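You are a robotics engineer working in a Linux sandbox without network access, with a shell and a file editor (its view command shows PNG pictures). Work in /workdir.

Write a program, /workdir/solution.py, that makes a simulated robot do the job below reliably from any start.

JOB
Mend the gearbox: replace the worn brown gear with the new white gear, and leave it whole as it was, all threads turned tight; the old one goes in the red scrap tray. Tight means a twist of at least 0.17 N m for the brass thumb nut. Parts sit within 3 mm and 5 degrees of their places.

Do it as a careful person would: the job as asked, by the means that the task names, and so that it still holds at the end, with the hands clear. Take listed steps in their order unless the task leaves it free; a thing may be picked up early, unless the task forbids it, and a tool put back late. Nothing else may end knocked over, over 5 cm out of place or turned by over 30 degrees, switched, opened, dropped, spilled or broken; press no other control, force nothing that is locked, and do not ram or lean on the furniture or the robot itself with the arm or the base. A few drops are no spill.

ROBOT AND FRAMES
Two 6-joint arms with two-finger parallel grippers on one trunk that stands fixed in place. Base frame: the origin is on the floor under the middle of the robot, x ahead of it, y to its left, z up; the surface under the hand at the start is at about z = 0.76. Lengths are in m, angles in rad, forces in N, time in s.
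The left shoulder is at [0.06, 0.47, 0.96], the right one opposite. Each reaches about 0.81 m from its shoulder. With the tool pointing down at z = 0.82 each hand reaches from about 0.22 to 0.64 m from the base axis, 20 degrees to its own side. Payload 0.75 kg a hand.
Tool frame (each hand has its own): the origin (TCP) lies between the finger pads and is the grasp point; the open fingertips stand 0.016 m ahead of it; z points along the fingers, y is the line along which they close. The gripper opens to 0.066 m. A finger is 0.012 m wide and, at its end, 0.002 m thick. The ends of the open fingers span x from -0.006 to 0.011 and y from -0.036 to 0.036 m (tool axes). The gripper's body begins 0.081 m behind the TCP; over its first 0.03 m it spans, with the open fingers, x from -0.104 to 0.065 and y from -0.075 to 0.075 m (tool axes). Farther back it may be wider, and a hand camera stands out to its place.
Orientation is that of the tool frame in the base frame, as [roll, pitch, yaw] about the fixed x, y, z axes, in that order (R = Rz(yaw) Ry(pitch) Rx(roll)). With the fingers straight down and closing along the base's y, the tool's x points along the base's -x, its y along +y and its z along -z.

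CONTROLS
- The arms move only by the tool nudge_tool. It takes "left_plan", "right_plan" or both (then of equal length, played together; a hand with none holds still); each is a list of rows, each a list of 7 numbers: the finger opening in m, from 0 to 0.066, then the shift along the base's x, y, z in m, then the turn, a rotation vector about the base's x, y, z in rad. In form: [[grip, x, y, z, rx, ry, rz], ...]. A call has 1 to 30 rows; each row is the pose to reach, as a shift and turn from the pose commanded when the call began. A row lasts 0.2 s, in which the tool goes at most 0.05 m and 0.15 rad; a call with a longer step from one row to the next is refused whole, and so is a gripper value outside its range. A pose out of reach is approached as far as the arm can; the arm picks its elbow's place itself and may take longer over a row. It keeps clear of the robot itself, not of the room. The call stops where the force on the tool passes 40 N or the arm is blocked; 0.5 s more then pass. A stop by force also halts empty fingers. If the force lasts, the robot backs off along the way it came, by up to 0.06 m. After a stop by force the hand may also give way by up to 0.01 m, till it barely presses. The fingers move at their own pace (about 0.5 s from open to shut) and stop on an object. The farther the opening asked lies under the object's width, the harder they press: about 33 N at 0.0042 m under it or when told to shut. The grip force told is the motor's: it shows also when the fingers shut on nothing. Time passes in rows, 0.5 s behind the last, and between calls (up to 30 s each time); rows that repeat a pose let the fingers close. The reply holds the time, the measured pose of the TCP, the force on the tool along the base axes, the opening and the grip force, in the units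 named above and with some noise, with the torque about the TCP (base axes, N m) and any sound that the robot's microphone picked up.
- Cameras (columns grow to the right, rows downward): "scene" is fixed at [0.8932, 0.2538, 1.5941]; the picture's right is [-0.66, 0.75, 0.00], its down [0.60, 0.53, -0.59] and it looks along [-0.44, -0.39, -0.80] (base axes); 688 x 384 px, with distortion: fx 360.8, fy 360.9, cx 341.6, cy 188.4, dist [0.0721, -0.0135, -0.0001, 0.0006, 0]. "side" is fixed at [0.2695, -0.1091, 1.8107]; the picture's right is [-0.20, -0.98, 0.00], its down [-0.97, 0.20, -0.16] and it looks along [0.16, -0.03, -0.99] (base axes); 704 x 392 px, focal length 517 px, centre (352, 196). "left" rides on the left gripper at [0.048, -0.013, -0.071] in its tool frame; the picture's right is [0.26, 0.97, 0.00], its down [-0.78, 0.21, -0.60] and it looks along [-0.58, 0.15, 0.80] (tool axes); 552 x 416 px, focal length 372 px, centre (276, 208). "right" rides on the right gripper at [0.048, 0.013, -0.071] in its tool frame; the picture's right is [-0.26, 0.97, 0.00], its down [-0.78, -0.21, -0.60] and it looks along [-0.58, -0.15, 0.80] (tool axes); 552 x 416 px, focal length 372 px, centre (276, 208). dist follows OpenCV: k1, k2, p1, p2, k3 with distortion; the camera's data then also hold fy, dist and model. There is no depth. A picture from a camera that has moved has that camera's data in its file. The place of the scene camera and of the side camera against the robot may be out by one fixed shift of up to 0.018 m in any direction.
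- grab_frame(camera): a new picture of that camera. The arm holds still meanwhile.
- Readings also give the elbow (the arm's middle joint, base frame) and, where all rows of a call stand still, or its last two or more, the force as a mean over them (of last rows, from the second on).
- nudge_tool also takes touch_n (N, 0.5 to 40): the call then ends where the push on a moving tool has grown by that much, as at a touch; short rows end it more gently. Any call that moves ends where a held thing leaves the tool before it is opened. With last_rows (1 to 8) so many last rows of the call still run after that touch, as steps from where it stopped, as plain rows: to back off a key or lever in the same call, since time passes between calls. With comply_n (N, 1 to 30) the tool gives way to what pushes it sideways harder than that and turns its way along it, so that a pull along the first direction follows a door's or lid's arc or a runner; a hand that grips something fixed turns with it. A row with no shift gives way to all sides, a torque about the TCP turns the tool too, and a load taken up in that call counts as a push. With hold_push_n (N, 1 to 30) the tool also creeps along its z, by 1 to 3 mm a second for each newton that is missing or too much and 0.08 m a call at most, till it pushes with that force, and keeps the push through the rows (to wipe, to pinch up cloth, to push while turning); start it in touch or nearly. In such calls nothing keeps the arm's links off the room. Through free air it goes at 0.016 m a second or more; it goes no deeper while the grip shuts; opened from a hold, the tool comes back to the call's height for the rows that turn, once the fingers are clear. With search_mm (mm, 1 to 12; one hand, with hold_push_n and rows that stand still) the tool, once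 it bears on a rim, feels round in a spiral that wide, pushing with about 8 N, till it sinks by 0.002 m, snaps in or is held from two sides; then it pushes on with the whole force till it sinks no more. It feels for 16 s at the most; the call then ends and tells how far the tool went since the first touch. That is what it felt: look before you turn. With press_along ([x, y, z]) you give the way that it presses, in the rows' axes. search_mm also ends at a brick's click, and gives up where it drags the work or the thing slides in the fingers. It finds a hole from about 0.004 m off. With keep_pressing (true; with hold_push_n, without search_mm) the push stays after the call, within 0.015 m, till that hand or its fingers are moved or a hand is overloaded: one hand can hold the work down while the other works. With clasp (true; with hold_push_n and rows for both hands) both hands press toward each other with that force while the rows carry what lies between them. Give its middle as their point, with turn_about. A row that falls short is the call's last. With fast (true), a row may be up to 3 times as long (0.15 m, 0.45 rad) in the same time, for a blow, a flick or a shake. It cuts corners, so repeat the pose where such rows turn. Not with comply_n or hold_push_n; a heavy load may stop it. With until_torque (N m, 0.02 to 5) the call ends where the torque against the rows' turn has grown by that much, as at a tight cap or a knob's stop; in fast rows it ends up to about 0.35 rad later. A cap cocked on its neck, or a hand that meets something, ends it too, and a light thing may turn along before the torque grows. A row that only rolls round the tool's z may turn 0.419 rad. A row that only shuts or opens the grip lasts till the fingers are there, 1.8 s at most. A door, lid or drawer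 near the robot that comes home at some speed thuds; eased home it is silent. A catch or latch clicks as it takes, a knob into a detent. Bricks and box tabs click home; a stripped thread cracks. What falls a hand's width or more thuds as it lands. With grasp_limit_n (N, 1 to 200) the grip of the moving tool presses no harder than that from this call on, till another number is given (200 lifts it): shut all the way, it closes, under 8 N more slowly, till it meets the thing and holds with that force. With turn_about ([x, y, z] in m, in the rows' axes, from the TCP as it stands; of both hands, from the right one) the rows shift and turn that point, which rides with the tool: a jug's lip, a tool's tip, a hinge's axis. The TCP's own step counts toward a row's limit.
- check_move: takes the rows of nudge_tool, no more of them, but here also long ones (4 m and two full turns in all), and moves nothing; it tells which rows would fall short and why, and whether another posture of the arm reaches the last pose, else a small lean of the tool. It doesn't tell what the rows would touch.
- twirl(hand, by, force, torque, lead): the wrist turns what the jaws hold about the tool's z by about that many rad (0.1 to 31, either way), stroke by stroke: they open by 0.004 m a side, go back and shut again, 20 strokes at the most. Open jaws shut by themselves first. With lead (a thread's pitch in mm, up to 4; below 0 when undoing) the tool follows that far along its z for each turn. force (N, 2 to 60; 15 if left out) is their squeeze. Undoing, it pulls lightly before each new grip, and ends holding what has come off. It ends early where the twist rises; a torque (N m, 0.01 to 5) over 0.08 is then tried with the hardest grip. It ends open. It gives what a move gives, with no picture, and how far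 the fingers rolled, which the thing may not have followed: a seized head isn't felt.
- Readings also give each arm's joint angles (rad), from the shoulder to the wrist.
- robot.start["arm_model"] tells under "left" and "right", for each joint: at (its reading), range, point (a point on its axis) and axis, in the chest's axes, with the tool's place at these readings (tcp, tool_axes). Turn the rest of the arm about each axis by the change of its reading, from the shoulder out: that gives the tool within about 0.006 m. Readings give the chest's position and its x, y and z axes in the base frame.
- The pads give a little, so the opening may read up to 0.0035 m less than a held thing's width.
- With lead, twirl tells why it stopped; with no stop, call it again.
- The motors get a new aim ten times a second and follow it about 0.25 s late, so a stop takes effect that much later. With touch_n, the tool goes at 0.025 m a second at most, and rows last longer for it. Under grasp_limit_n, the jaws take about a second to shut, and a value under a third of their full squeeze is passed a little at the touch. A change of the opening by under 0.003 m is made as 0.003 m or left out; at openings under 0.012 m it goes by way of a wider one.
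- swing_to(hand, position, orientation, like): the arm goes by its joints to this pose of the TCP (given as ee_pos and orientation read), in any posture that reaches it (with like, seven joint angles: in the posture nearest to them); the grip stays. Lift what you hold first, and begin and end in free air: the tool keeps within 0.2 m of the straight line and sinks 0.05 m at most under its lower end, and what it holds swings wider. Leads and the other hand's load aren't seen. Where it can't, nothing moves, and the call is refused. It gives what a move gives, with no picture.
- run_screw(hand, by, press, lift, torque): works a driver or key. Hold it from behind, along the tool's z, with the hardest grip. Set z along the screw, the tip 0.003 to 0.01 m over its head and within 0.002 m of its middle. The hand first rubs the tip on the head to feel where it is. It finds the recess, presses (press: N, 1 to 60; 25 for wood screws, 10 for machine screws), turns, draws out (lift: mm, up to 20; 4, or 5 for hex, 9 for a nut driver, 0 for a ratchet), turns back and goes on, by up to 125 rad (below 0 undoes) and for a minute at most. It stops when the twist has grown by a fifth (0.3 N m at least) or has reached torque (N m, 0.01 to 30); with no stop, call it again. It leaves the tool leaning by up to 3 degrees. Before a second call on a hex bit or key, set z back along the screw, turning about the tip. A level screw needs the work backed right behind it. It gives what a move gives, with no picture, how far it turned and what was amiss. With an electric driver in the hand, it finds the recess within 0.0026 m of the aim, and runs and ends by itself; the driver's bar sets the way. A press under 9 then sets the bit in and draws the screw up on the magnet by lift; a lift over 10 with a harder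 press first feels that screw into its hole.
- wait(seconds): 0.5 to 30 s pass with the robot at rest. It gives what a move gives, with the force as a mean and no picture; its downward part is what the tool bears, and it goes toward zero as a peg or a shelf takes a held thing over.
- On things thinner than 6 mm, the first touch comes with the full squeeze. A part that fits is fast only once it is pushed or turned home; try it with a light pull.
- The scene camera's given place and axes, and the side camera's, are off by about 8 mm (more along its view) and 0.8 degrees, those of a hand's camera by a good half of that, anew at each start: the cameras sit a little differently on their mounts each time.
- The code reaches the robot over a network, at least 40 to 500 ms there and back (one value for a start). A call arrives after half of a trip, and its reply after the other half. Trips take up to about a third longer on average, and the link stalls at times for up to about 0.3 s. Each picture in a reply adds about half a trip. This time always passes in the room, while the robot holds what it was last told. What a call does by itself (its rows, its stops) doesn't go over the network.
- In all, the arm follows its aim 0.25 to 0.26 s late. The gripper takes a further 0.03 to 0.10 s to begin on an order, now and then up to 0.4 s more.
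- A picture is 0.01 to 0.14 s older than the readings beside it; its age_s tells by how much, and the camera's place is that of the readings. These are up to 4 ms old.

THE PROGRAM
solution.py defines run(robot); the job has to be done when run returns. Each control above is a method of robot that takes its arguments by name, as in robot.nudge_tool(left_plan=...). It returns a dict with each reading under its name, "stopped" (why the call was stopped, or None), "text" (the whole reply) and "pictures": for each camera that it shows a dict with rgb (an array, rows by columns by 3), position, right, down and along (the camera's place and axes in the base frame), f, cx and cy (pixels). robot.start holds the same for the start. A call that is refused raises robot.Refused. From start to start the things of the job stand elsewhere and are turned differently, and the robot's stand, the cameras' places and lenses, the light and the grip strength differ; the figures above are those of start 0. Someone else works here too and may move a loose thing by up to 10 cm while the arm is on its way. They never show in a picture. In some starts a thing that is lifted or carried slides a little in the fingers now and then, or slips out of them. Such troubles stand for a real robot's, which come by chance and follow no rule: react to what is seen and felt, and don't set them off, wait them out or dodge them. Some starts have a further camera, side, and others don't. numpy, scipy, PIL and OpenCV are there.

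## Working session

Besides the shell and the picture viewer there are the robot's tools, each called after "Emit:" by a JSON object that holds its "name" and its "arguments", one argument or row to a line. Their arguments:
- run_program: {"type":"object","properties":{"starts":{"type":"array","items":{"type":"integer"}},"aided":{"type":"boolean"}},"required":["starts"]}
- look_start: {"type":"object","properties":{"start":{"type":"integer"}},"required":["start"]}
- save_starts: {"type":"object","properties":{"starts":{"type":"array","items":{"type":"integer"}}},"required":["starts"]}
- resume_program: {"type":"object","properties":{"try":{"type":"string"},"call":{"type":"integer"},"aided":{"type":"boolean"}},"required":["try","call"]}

Start 0 reads:
time: 0.0
left_ee_pos: [0.3469, 0.0661, 1.0368]
left_orientation: [3.122, -0.014, 3.136]
left_force: [-0.6, 1.6, 0.1]
left_torque: [-0.02, -0.03, -0.01]
left_gripper_width: 0.0661
left_finger_force: 0.1
left_joint angles: [0.953, 0.534, 0.0, 0.873, 0.0, 1.758, 0.948]
left_elbow: [0.1778, 0.3039, 1.188]
right_ee_pos: [0.403, -0.3543, 1.06]
right_orientation: [-3.135, -0.017, -3.14]
right_force: [-0.1, -0.4, 0.7]
right_torque: [0.04, -0.01, 0.0]
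right_gripper_width: 0.0661
right_finger_force: 0.1
right_joint angles: [0.326, 0.021, 0.0, 1.546, 0.0, 1.593, 0.323]
right_elbow: [0.123, -0.4489, 1.2589]
chest position: [-0.0, 0.0001, 0.96]
chest axes: [[1.0, 0.0, 0.0], [0.0, 1.0, 0.0], [0.0, 0.0, 1.0]]
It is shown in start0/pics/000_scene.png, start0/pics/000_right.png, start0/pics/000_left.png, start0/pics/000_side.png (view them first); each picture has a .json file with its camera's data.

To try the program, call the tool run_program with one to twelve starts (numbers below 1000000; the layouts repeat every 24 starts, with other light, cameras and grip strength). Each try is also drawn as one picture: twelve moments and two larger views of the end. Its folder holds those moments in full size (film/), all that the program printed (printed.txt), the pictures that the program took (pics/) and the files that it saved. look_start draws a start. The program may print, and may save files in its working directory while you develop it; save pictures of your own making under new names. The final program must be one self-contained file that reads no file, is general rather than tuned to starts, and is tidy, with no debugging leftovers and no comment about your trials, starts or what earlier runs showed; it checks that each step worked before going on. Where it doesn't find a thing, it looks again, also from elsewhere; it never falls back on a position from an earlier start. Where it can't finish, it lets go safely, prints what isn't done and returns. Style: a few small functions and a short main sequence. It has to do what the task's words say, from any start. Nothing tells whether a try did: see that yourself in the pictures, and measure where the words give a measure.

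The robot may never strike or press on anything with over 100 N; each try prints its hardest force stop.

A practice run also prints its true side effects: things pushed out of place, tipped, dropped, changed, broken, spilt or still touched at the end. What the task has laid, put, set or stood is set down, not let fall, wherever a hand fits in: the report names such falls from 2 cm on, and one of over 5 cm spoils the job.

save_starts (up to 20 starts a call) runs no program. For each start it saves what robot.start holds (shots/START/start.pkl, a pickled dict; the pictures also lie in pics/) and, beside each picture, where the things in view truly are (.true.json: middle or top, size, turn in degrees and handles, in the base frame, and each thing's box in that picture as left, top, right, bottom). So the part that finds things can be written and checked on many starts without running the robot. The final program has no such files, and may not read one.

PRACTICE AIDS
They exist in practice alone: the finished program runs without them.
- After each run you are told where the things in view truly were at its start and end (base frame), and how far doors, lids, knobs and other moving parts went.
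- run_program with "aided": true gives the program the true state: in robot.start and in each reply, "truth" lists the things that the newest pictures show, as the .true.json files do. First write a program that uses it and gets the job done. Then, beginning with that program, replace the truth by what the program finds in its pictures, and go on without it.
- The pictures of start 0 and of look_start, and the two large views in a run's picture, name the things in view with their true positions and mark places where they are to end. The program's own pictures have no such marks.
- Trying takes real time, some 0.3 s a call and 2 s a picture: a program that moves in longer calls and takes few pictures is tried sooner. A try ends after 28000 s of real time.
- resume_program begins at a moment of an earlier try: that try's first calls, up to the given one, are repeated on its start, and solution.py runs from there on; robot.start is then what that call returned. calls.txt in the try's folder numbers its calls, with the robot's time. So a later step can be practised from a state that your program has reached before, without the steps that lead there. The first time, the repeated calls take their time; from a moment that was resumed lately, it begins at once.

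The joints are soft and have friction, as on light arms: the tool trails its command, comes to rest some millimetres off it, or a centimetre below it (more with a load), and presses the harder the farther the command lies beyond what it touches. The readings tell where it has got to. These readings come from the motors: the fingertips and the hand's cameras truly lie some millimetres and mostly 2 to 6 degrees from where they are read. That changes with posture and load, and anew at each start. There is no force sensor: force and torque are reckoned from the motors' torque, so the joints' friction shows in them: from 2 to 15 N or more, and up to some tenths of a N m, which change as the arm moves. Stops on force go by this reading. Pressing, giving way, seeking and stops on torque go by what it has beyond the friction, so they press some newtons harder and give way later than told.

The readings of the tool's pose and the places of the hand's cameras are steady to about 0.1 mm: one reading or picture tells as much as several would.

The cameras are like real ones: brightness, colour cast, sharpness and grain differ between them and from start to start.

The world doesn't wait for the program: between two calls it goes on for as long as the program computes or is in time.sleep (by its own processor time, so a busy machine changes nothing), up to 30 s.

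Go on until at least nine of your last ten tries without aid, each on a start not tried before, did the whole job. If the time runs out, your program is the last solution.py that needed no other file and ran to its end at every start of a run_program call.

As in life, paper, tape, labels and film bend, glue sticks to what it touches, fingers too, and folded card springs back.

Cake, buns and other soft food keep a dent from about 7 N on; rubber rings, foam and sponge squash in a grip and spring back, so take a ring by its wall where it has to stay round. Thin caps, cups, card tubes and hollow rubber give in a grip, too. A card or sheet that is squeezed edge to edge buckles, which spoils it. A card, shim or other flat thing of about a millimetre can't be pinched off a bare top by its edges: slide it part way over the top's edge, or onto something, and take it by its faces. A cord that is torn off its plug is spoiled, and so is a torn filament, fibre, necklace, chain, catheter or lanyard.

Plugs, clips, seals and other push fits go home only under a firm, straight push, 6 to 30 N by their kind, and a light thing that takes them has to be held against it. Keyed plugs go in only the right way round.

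```bash
cd /workdir; ls -laR . | head -50; for f in start0/pics/*.json; do echo $f; cat $f; echo; done; nproc; free -g; python3 -V; pip list 2>/dev/null
```

```text
.:
total 16
drwxr-xr-x  4 agent agent 4096 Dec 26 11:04 .
drwxr-xr-x 22 root  root  4096 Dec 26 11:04 ..
drwxr-xr-x  2 agent agent 4096 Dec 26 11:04 pics
drwxr-xr-x  3 agent agent 4096 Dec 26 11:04 start0

./pics:
total 8
drwxr-xr-x 2 agent agent 4096 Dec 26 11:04 .
drwxr-xr-x 4 agent agent 4096 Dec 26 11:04 ..

./start0:
total 12
drwxr-xr-x 3 agent agent 4096 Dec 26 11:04 .
drwxr-xr-x 4 agent agent 4096 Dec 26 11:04 ..
drwxr-xr-x 2 agent agent 4096 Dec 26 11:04 pics

./start0/pics:
total 1540
drwxr-xr-x 2 agent agent   4096 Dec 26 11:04 .
drwxr-xr-x 3 agent agent   4096 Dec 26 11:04 ..
-rw-r--r-- 1 agent agent    198 Jan  1  1970 000_left.json
-rw-r--r-- 1 agent agent 334848 Jan  1  1970 000_left.png
-rw-r--r-- 1 agent agent    199 Jan  1  1970 000_right.json
-rw-r--r-- 1 agent agent 338874 Jan  1  1970 000_right.png
-rw-r--r-- 1 agent agent    277 Jan  1  1970 000_scene.json
-rw-r--r-- 1 agent agent 410782 Jan  1  1970 000_scene.png
-rw-r--r-- 1 agent agent    199 Jan  1  1970 000_side.json
-rw-r--r-- 1 agent agent 461620 Jan  1  1970 000_side.png
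start0/pics/000_left.json
{"position": [0.2987, 0.0515, 1.1082], "right": [-0.2502, 0.9679, 0.0213], "down": [0.7851, 0.1899, 0.5896], "along": [0.5666, 0.1642, -0.8075], "f": 371.5, "cx": 276.0, "cy": 208.0, "age_s": 0.106}
start0/pics/000_right.json
{"position": [0.3563, -0.3413, 1.1311], "right": [0.2549, 0.9669, -0.0115], "down": [0.7868, -0.2004, 0.5838], "along": [0.5621, -0.1578, -0.8118], "f": 371.5, "cx": 276.0, "cy": 208.0, "age_s": 0.1}
start0/pics/000_scene.json
{"position": [0.8932, 0.2538, 1.5941], "right": [-0.6633, 0.7484, 0.0], "down": [0.6021, 0.5336, -0.5939], "along": [-0.4445, -0.3939, -0.8045], "f": 360.8, "cx": 341.6, "cy": 188.4, "fy": 360.9, "dist": [0.0721, -0.0135, -0.0001, 0.0006, 0], "model": "radial", "age_s": 0.089}
start0/pics/000_side.json
{"position": [0.2695, -0.1091, 1.8107], "right": [-0.2028, -0.9792, 0.0], "down": [-0.9662, 0.2001, -0.1624], "along": [0.159, -0.0329, -0.9867], "f": 516.8, "cx": 352.0, "cy": 196.0, "age_s": 0.099}
2
               total        used        free      shared  buff/cache   available
Mem:               3           0           3           0           0           3
Swap:              0           0           0
Python 3.13.15
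```

View /workdir/start0/pics/000_scene.png

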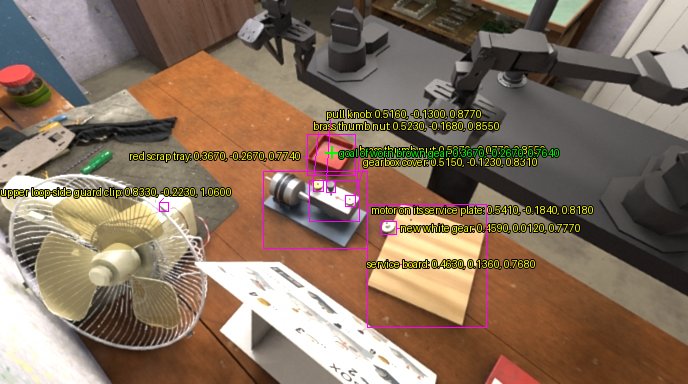

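View /workdir/start0/pics/000_side.png

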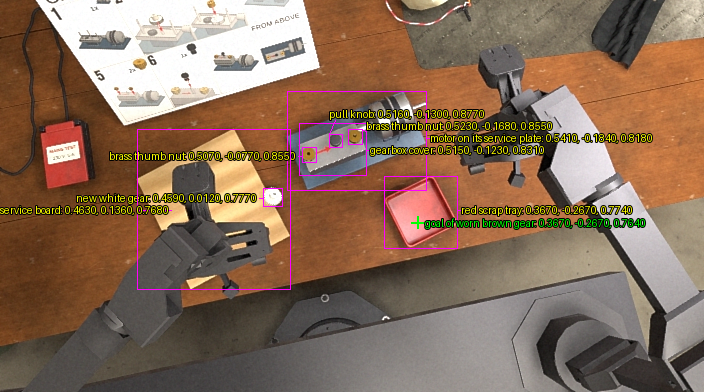

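View /workdir/start0/pics/000_left.png

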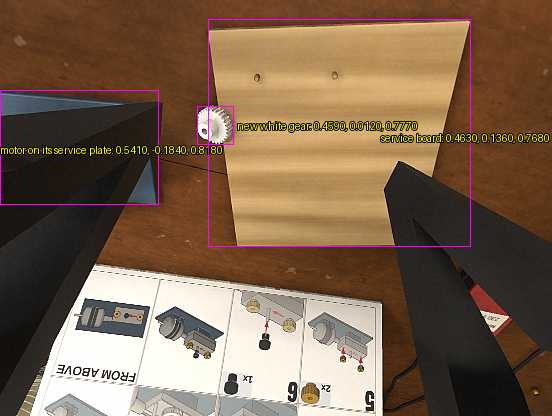

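View /workdir/start0/pics/000_right.png

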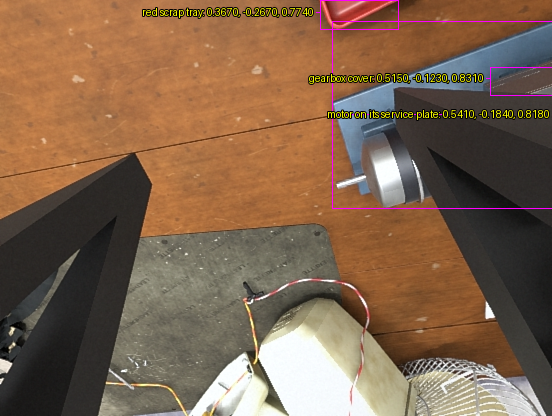

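Emit:
{"name": "save_starts", "arguments": {
  "starts": [0,1,2,3,4,5,6,7,8,9,10,11,12,13,14,15,16,17,18,19]
}}

```text
shots/0: start.pkl, pics/000_scene.true.json, pics/000_right.true.json, pics/000_left.true.json, pics/000_side.true.json
shots/1: start.pkl, pics/000_scene.true.json, pics/000_right.true.json, pics/000_left.true.json, pics/000_side.true.json
shots/2: start.pkl, pics/000_scene.true.json, pics/000_right.true.json, pics/000_left.true.json, pics/000_side.true.json
shots/3: start.pkl, pics/000_scene.true.json, pics/000_right.true.json, pics/000_left.true.json, pics/000_side.true.json
shots/4: start.pkl, pics/000_scene.true.json, pics/000_right.true.json, pics/000_left.true.json, pics/000_side.true.json
shots/5: start.pkl, pics/000_scene.true.json, pics/000_right.true.json, pics/000_left.true.json, pics/000_side.true.json
shots/6: start.pkl, pics/000_scene.true.json, pics/000_right.true.json, pics/000_left.true.json, pics/000_side.true.json
shots/7: start.pkl, pics/000_scene.true.json, pics/000_right.true.json, pics/000_left.true.json, pics/000_side.true.json
shots/8: start.pkl, pics/000_scene.true.json, pics/000_right.true.json, pics/000_left.true.json, pics/000_side.true.json
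shots/9: start.pkl, pics/000_scene.true.json, pics/000_right.true.json, pics/000_left.true.json, pics/000_side.true.json
shots/10: start.pkl, pics/000_scene.true.json, pics/000_right.true.json, pics/000_left.true.json, pics/000_side.true.json
shots/11: start.pkl, pics/000_scene.true.json, pics/000_right.true.json, pics/000_left.true.json, pics/000_side.true.json
shots/12: start.pkl, pics/000_scene.true.json, pics/000_right.true.json, pics/000_left.true.json, pics/000_side.true.json
shots/13: start.pkl, pics/000_scene.true.json, pics/000_right.true.json, pics/000_left.true.json, pics/000_side.true.json
shots/14: start.pkl, pics/000_scene.true.json, pics/000_right.true.json, pics/000_left.true.json, pics/000_side.true.json
shots/15: start.pkl, pics/000_scene.true.json, pics/000_right.true.json, pics/000_left.true.json, pics/000_side.true.json
shots/16: start.pkl, pics/000_scene.true.json, pics/000_right.true.json, pics/000_left.true.json, pics/000_side.true.json
shots/17: start.pkl, pics/000_scene.true.json, pics/000_right.true.json, pics/000_left.true.json, pics/000_side.true.json
shots/18: start.pkl, pics/000_scene.true.json, pics/000_right.true.json, pics/000_left.true.json, pics/000_side.true.json
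shots/19: start.pkl, pics/000_scene.true.json, pics/000_right.true.json, pics/000_left.true.json, pics/000_side.true.json
```

```bash
cd /workdir; ls shots shots/0 shots/0/pics; cat shots/0/pics/*side*.true.json; python3 -c "
import numpy, scipy, cv2, PIL; print(numpy.__version__, scipy.__version__, cv2.__version__, PIL.__version__)
import pickle
d=pickle.load(open('shots/0/start.pkl','rb'))
for k,v in d.items():
    if k!='pictures': print(k, v)
"
```

```text
shots:
0
1
10
11
12
13
14
15
16
17
18
19
2
3
4
5
6
7
8
9

shots/0:
pics
start.pkl

shots/0/pics:
000_left.json
000_left.png
000_left.true.json
000_right.json
000_right.png
000_right.true.json
000_scene.json
000_scene.png
000_scene.true.json
000_side.json
000_side.png
000_side.true.json
{"time_s": 0.0, "things": [{"name": "motor on its service plate", "centre": [0.541, -0.184, 0.818], "size": [0.28, 0.12, 0.116], "yaw": -80.0, "tilt": 0, "foot_top_z": [0.76, 0.876], "box": [287, 91, 426, 190]}, {"name": "new white gear", "centre": [0.459, 0.012, 0.777], "size": [0.035, 0.035, 0.021], "yaw": -117.0, "tilt": 26, "foot_top_z": [0.757, 0.797], "box": [263, 188, 282, 206]}, {"name": "gearbox cover", "centre": [0.515, -0.123, 0.831], "size": [0.115, 0.056, 0.03], "yaw": -80.0, "tilt": 0, "foot_top_z": [0.816, 0.846], "box": [299, 123, 366, 175]}, {"name": "brass thumb nut", "centre": [0.507, -0.077, 0.855], "size": [0.025, 0.025, 0.019], "yaw": -80.0, "tilt": 0, "foot_top_z": [0.846, 0.865], "box": [302, 147, 316, 162]}, {"name": "brass thumb nut", "centre": [0.523, -0.168, 0.855], "size": [0.025, 0.025, 0.019], "yaw": -80.0, "tilt": 0, "foot_top_z": [0.846, 0.865], "box": [348, 129, 362, 144]}, {"name": "pull knob", "centre": [0.516, -0.13, 0.877], "size": [0.022, 0.022, 0.026], "yaw": -80.0, "tilt": 0, "foot_top_z": [0.864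, 0.89], "box": [329, 134, 342, 147]}, {"name": "red scrap tray", "top": [0.367, -0.267, 0.764], "size": [0.1, 0.1], "yaw": -76.0}, {"name": "red scrap tray", "centre": [0.367, -0.267, 0.774], "size": [0.11, 0.11, 0.028], "yaw": -76.0, "tilt": 0, "foot_top_z": [0.76, 0.788], "box": [384, 176, 457, 248]}, {"name": "service board", "centre": [0.463, 0.136, 0.768], "size": [0.22, 0.25, 0.017], "yaw": -73.0, "tilt": 0, "foot_top_z": [0.76, 0.777], "box": [137, 129, 290, 289]}, {"name": "upper loop-side guard clip", "centre": [0.833, -0.223, 1.06], "handles": [[0.83, -0.223, 1.062]], "moves": "turns", "axis": [0.11, -0.83, 0.54], "pivot": [0.84, -0.225, 1.057], "now": 80.0, "shut_open": [0.0, 80.0]}]}2.3.5 1.16.1 4.12.0 12.3.0
stopped None
text time: 0.0
left_ee_pos: [0.3469, 0.0661, 1.0368]
left_orientation: [3.122, -0.014, 3.136]
left_force: [-0.6, 1.6, 0.1]
left_torque: [-0.02, -0.03, -0.01]
left_gripper_width: 0.0661
left_finger_force: 0.1
left_joint angles: [0.953, 0.534, 0.0, 0.873, 0.0, 1.758, 0.948]
left_elbow: [0.1778, 0.3039, 1.188]
right_ee_pos: [0.403, -0.3543, 1.06]
right_orientation: [-3.135, -0.017, -3.14]
right_force: [-0.1, -0.4, 0.7]
right_torque: [0.04, -0.01, 0.0]
right_gripper_width: 0.0661
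right_finger_force: 0.1
right_joint angles: [0.326, 0.021, 0.0, 1.546, 0.0, 1.593, 0.323]
right_elbow: [0.123, -0.4489, 1.2589]
chest position: [-0.0, 0.0001, 0.96]
chest axes: [[1.0, 0.0, 0.0], [0.0, 1.0, 0.0], [0.0, 0.0, 1.0]]
time 0.0
left_ee_pos [0.3469, 0.0661, 1.0368]
left_orientation [3.122, -0.014, 3.136]
left_force [-0.6, 1.6, 0.1]
left_torque [-0.02, -0.03, -0.01]
left_gripper_width 0.0661
left_finger_force 0.1
left_joint angles [0.953, 0.534, 0.0, 0.873, 0.0, 1.758, 0.948]
left_elbow [0.1778, 0.3039, 1.188]
right_ee_pos [0.403, -0.3543, 1.06]
right_orientation [-3.135, -0.017, -3.14]
right_force [-0.1, -0.4, 0.7]
right_torque [0.04, -0.01, 0.0]
right_gripper_width 0.0661
right_finger_force 0.1
right_joint angles [0.326, 0.021, 0.0, 1.546, 0.0, 1.593, 0.323]
right_elbow [0.123, -0.4489, 1.2589]
chest position [-0.0, 0.0001, 0.96]
chest axes [[1.0, 0.0, 0.0], [0.0, 1.0, 0.0], [0.0, 0.0, 1.0]]
arm_model {'left': {'at': [0.95295, 0.53459, 0.00017, 0.87266, 0.00052, 1.75755, 0.94719], 'range': [[-3.05433, 3.05433], [-1.81514, 1.22173], [0.0, 0.0], [0.03491, 3.10669], [-3.05433, 3.05433], [-1.8326, 2.19911], [-3.05433, 3.05433]], 'point': [[0.06, 0.47, -0.048], [0.06, 0.47, 0.0], [0.06, 0.47, 0.0], [0.1782, 0.3036, 0.2278], [0.2926, 0.1428, 0.2603], [0.3497, 0.0624, 0.2766], [0.3483, 0.0643, 0.1719]], 'axis': [[0.0, 0.0, -1.0], [0.8151, 0.5793, 0.0], [0.0, 0.0, 0.0], [0.8151, 0.5793, 0.0], [-0.5716, 0.8042, -0.1628], [0.8151, 0.5793, -0.0006], [0.0139, -0.0186, 0.9997]], 'slides': [False, False, False, False, False, False, False], 'tcp': [0.347, 0.0661, 0.0769], 'tool_axes': [[-0.9999, 0.0048, 0.0132], [0.0051, 0.9998, 0.0186], [-0.0131, 0.0186, -0.9997]]}, 'right': {'at': [0.32585, 0.02164, 0.0, 1.54584, -0.0007, 1.59366, 0.32271], 'range': [[-3.05433, 3.05433], [-1.81514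, 1.22173], [0.0, 0.0], [0.03491, 3.10669], [-3.05433, 3.05433], [-1.8326, 2.19911], [-3.05433, 3.05433]], 'point': [[0.06, -0.47, -0.0481], [0.06, -0.47, 0.0], [0.06, -0.47, 0.0], [0.1226, -0.4489, 0.2986], [0.312, -0.3848, 0.2993], [0.4068, -0.3528, 0.2996], [0.4048, -0.3536, 0.1949]], 'axis': [[0.0, 0.0, 1.0], [-0.3201, 0.9474, 0.0], [0.0, 0.0, 0.0], [-0.3201, 0.9474, 0.0], [0.9474, 0.3201, 0.0032], [-0.3201, 0.9474, -0.0007], [-0.0184, -0.007, -0.9998]], 'slides': [False, False, False, False, False, False, False], 'tcp': [0.4032, -0.3542, 0.0999], 'tool_axes': [[-0.9998, -0.0023, 0.0176], [-0.0024, 1.0, -0.0069], [-0.0176, -0.007, -0.9998]]}}
```

Emit:
{"name": "save_starts", "arguments": {
  "starts": [20,21,22,23,24,25,26,27,28,29,30,31,32,33,34,35,36,37,38,39]
}}

```text
shots/20: start.pkl, pics/000_scene.true.json, pics/000_right.true.json, pics/000_left.true.json, pics/000_side.true.json
shots/21: start.pkl, pics/000_scene.true.json, pics/000_right.true.json, pics/000_left.true.json, pics/000_side.true.json
shots/22: start.pkl, pics/000_scene.true.json, pics/000_right.true.json, pics/000_left.true.json, pics/000_side.true.json
shots/23: start.pkl, pics/000_scene.true.json, pics/000_right.true.json, pics/000_left.true.json, pics/000_side.true.json
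shots/24: start.pkl, pics/000_scene.true.json, pics/000_right.true.json, pics/000_left.true.json, pics/000_side.true.json
shots/25: start.pkl, pics/000_scene.true.json, pics/000_right.true.json, pics/000_left.true.json, pics/000_side.true.json
shots/26: start.pkl, pics/000_scene.true.json, pics/000_right.true.json, pics/000_left.true.json, pics/000_side.true.json
shots/27: start.pkl, pics/000_scene.true.json, pics/000_right.true.json, pics/000_left.true.json, pics/000_side.true.json
shots/28: start.pkl, pics/000_scene.true.json, pics/000_right.true.json, pics/000_left.true.json, pics/000_side.true.json
shots/29: start.pkl, pics/000_scene.true.json, pics/000_right.true.json, pics/000_left.true.json, pics/000_side.true.json
shots/30: start.pkl, pics/000_scene.true.json, pics/000_right.true.json, pics/000_left.true.json, pics/000_side.true.json
shots/31: start.pkl, pics/000_scene.true.json, pics/000_right.true.json, pics/000_left.true.json, pics/000_side.true.json
shots/32: start.pkl, pics/000_scene.true.json, pics/000_right.true.json, pics/000_left.true.json, pics/000_side.true.json
shots/33: start.pkl, pics/000_scene.true.json, pics/000_right.true.json, pics/000_left.true.json, pics/000_side.true.json
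shots/34: start.pkl, pics/000_scene.true.json, pics/000_right.true.json, pics/000_left.true.json, pics/000_side.true.json
shots/35: start.pkl, pics/000_scene.true.json, pics/000_right.true.json, pics/000_left.true.json, pics/000_side.true.json
shots/36: start.pkl, pics/000_scene.true.json, pics/000_right.true.json, pics/000_left.true.json, pics/000_side.true.json
shots/37: start.pkl, pics/000_scene.true.json, pics/000_right.true.json, pics/000_left.true.json, pics/000_side.true.json
shots/38: start.pkl, pics/000_scene.true.json, pics/000_right.true.json, pics/000_left.true.json, pics/000_side.true.json
shots/39: start.pkl, pics/000_scene.true.json, pics/000_right.true.json, pics/000_left.true.json, pics/000_side.true.json
```

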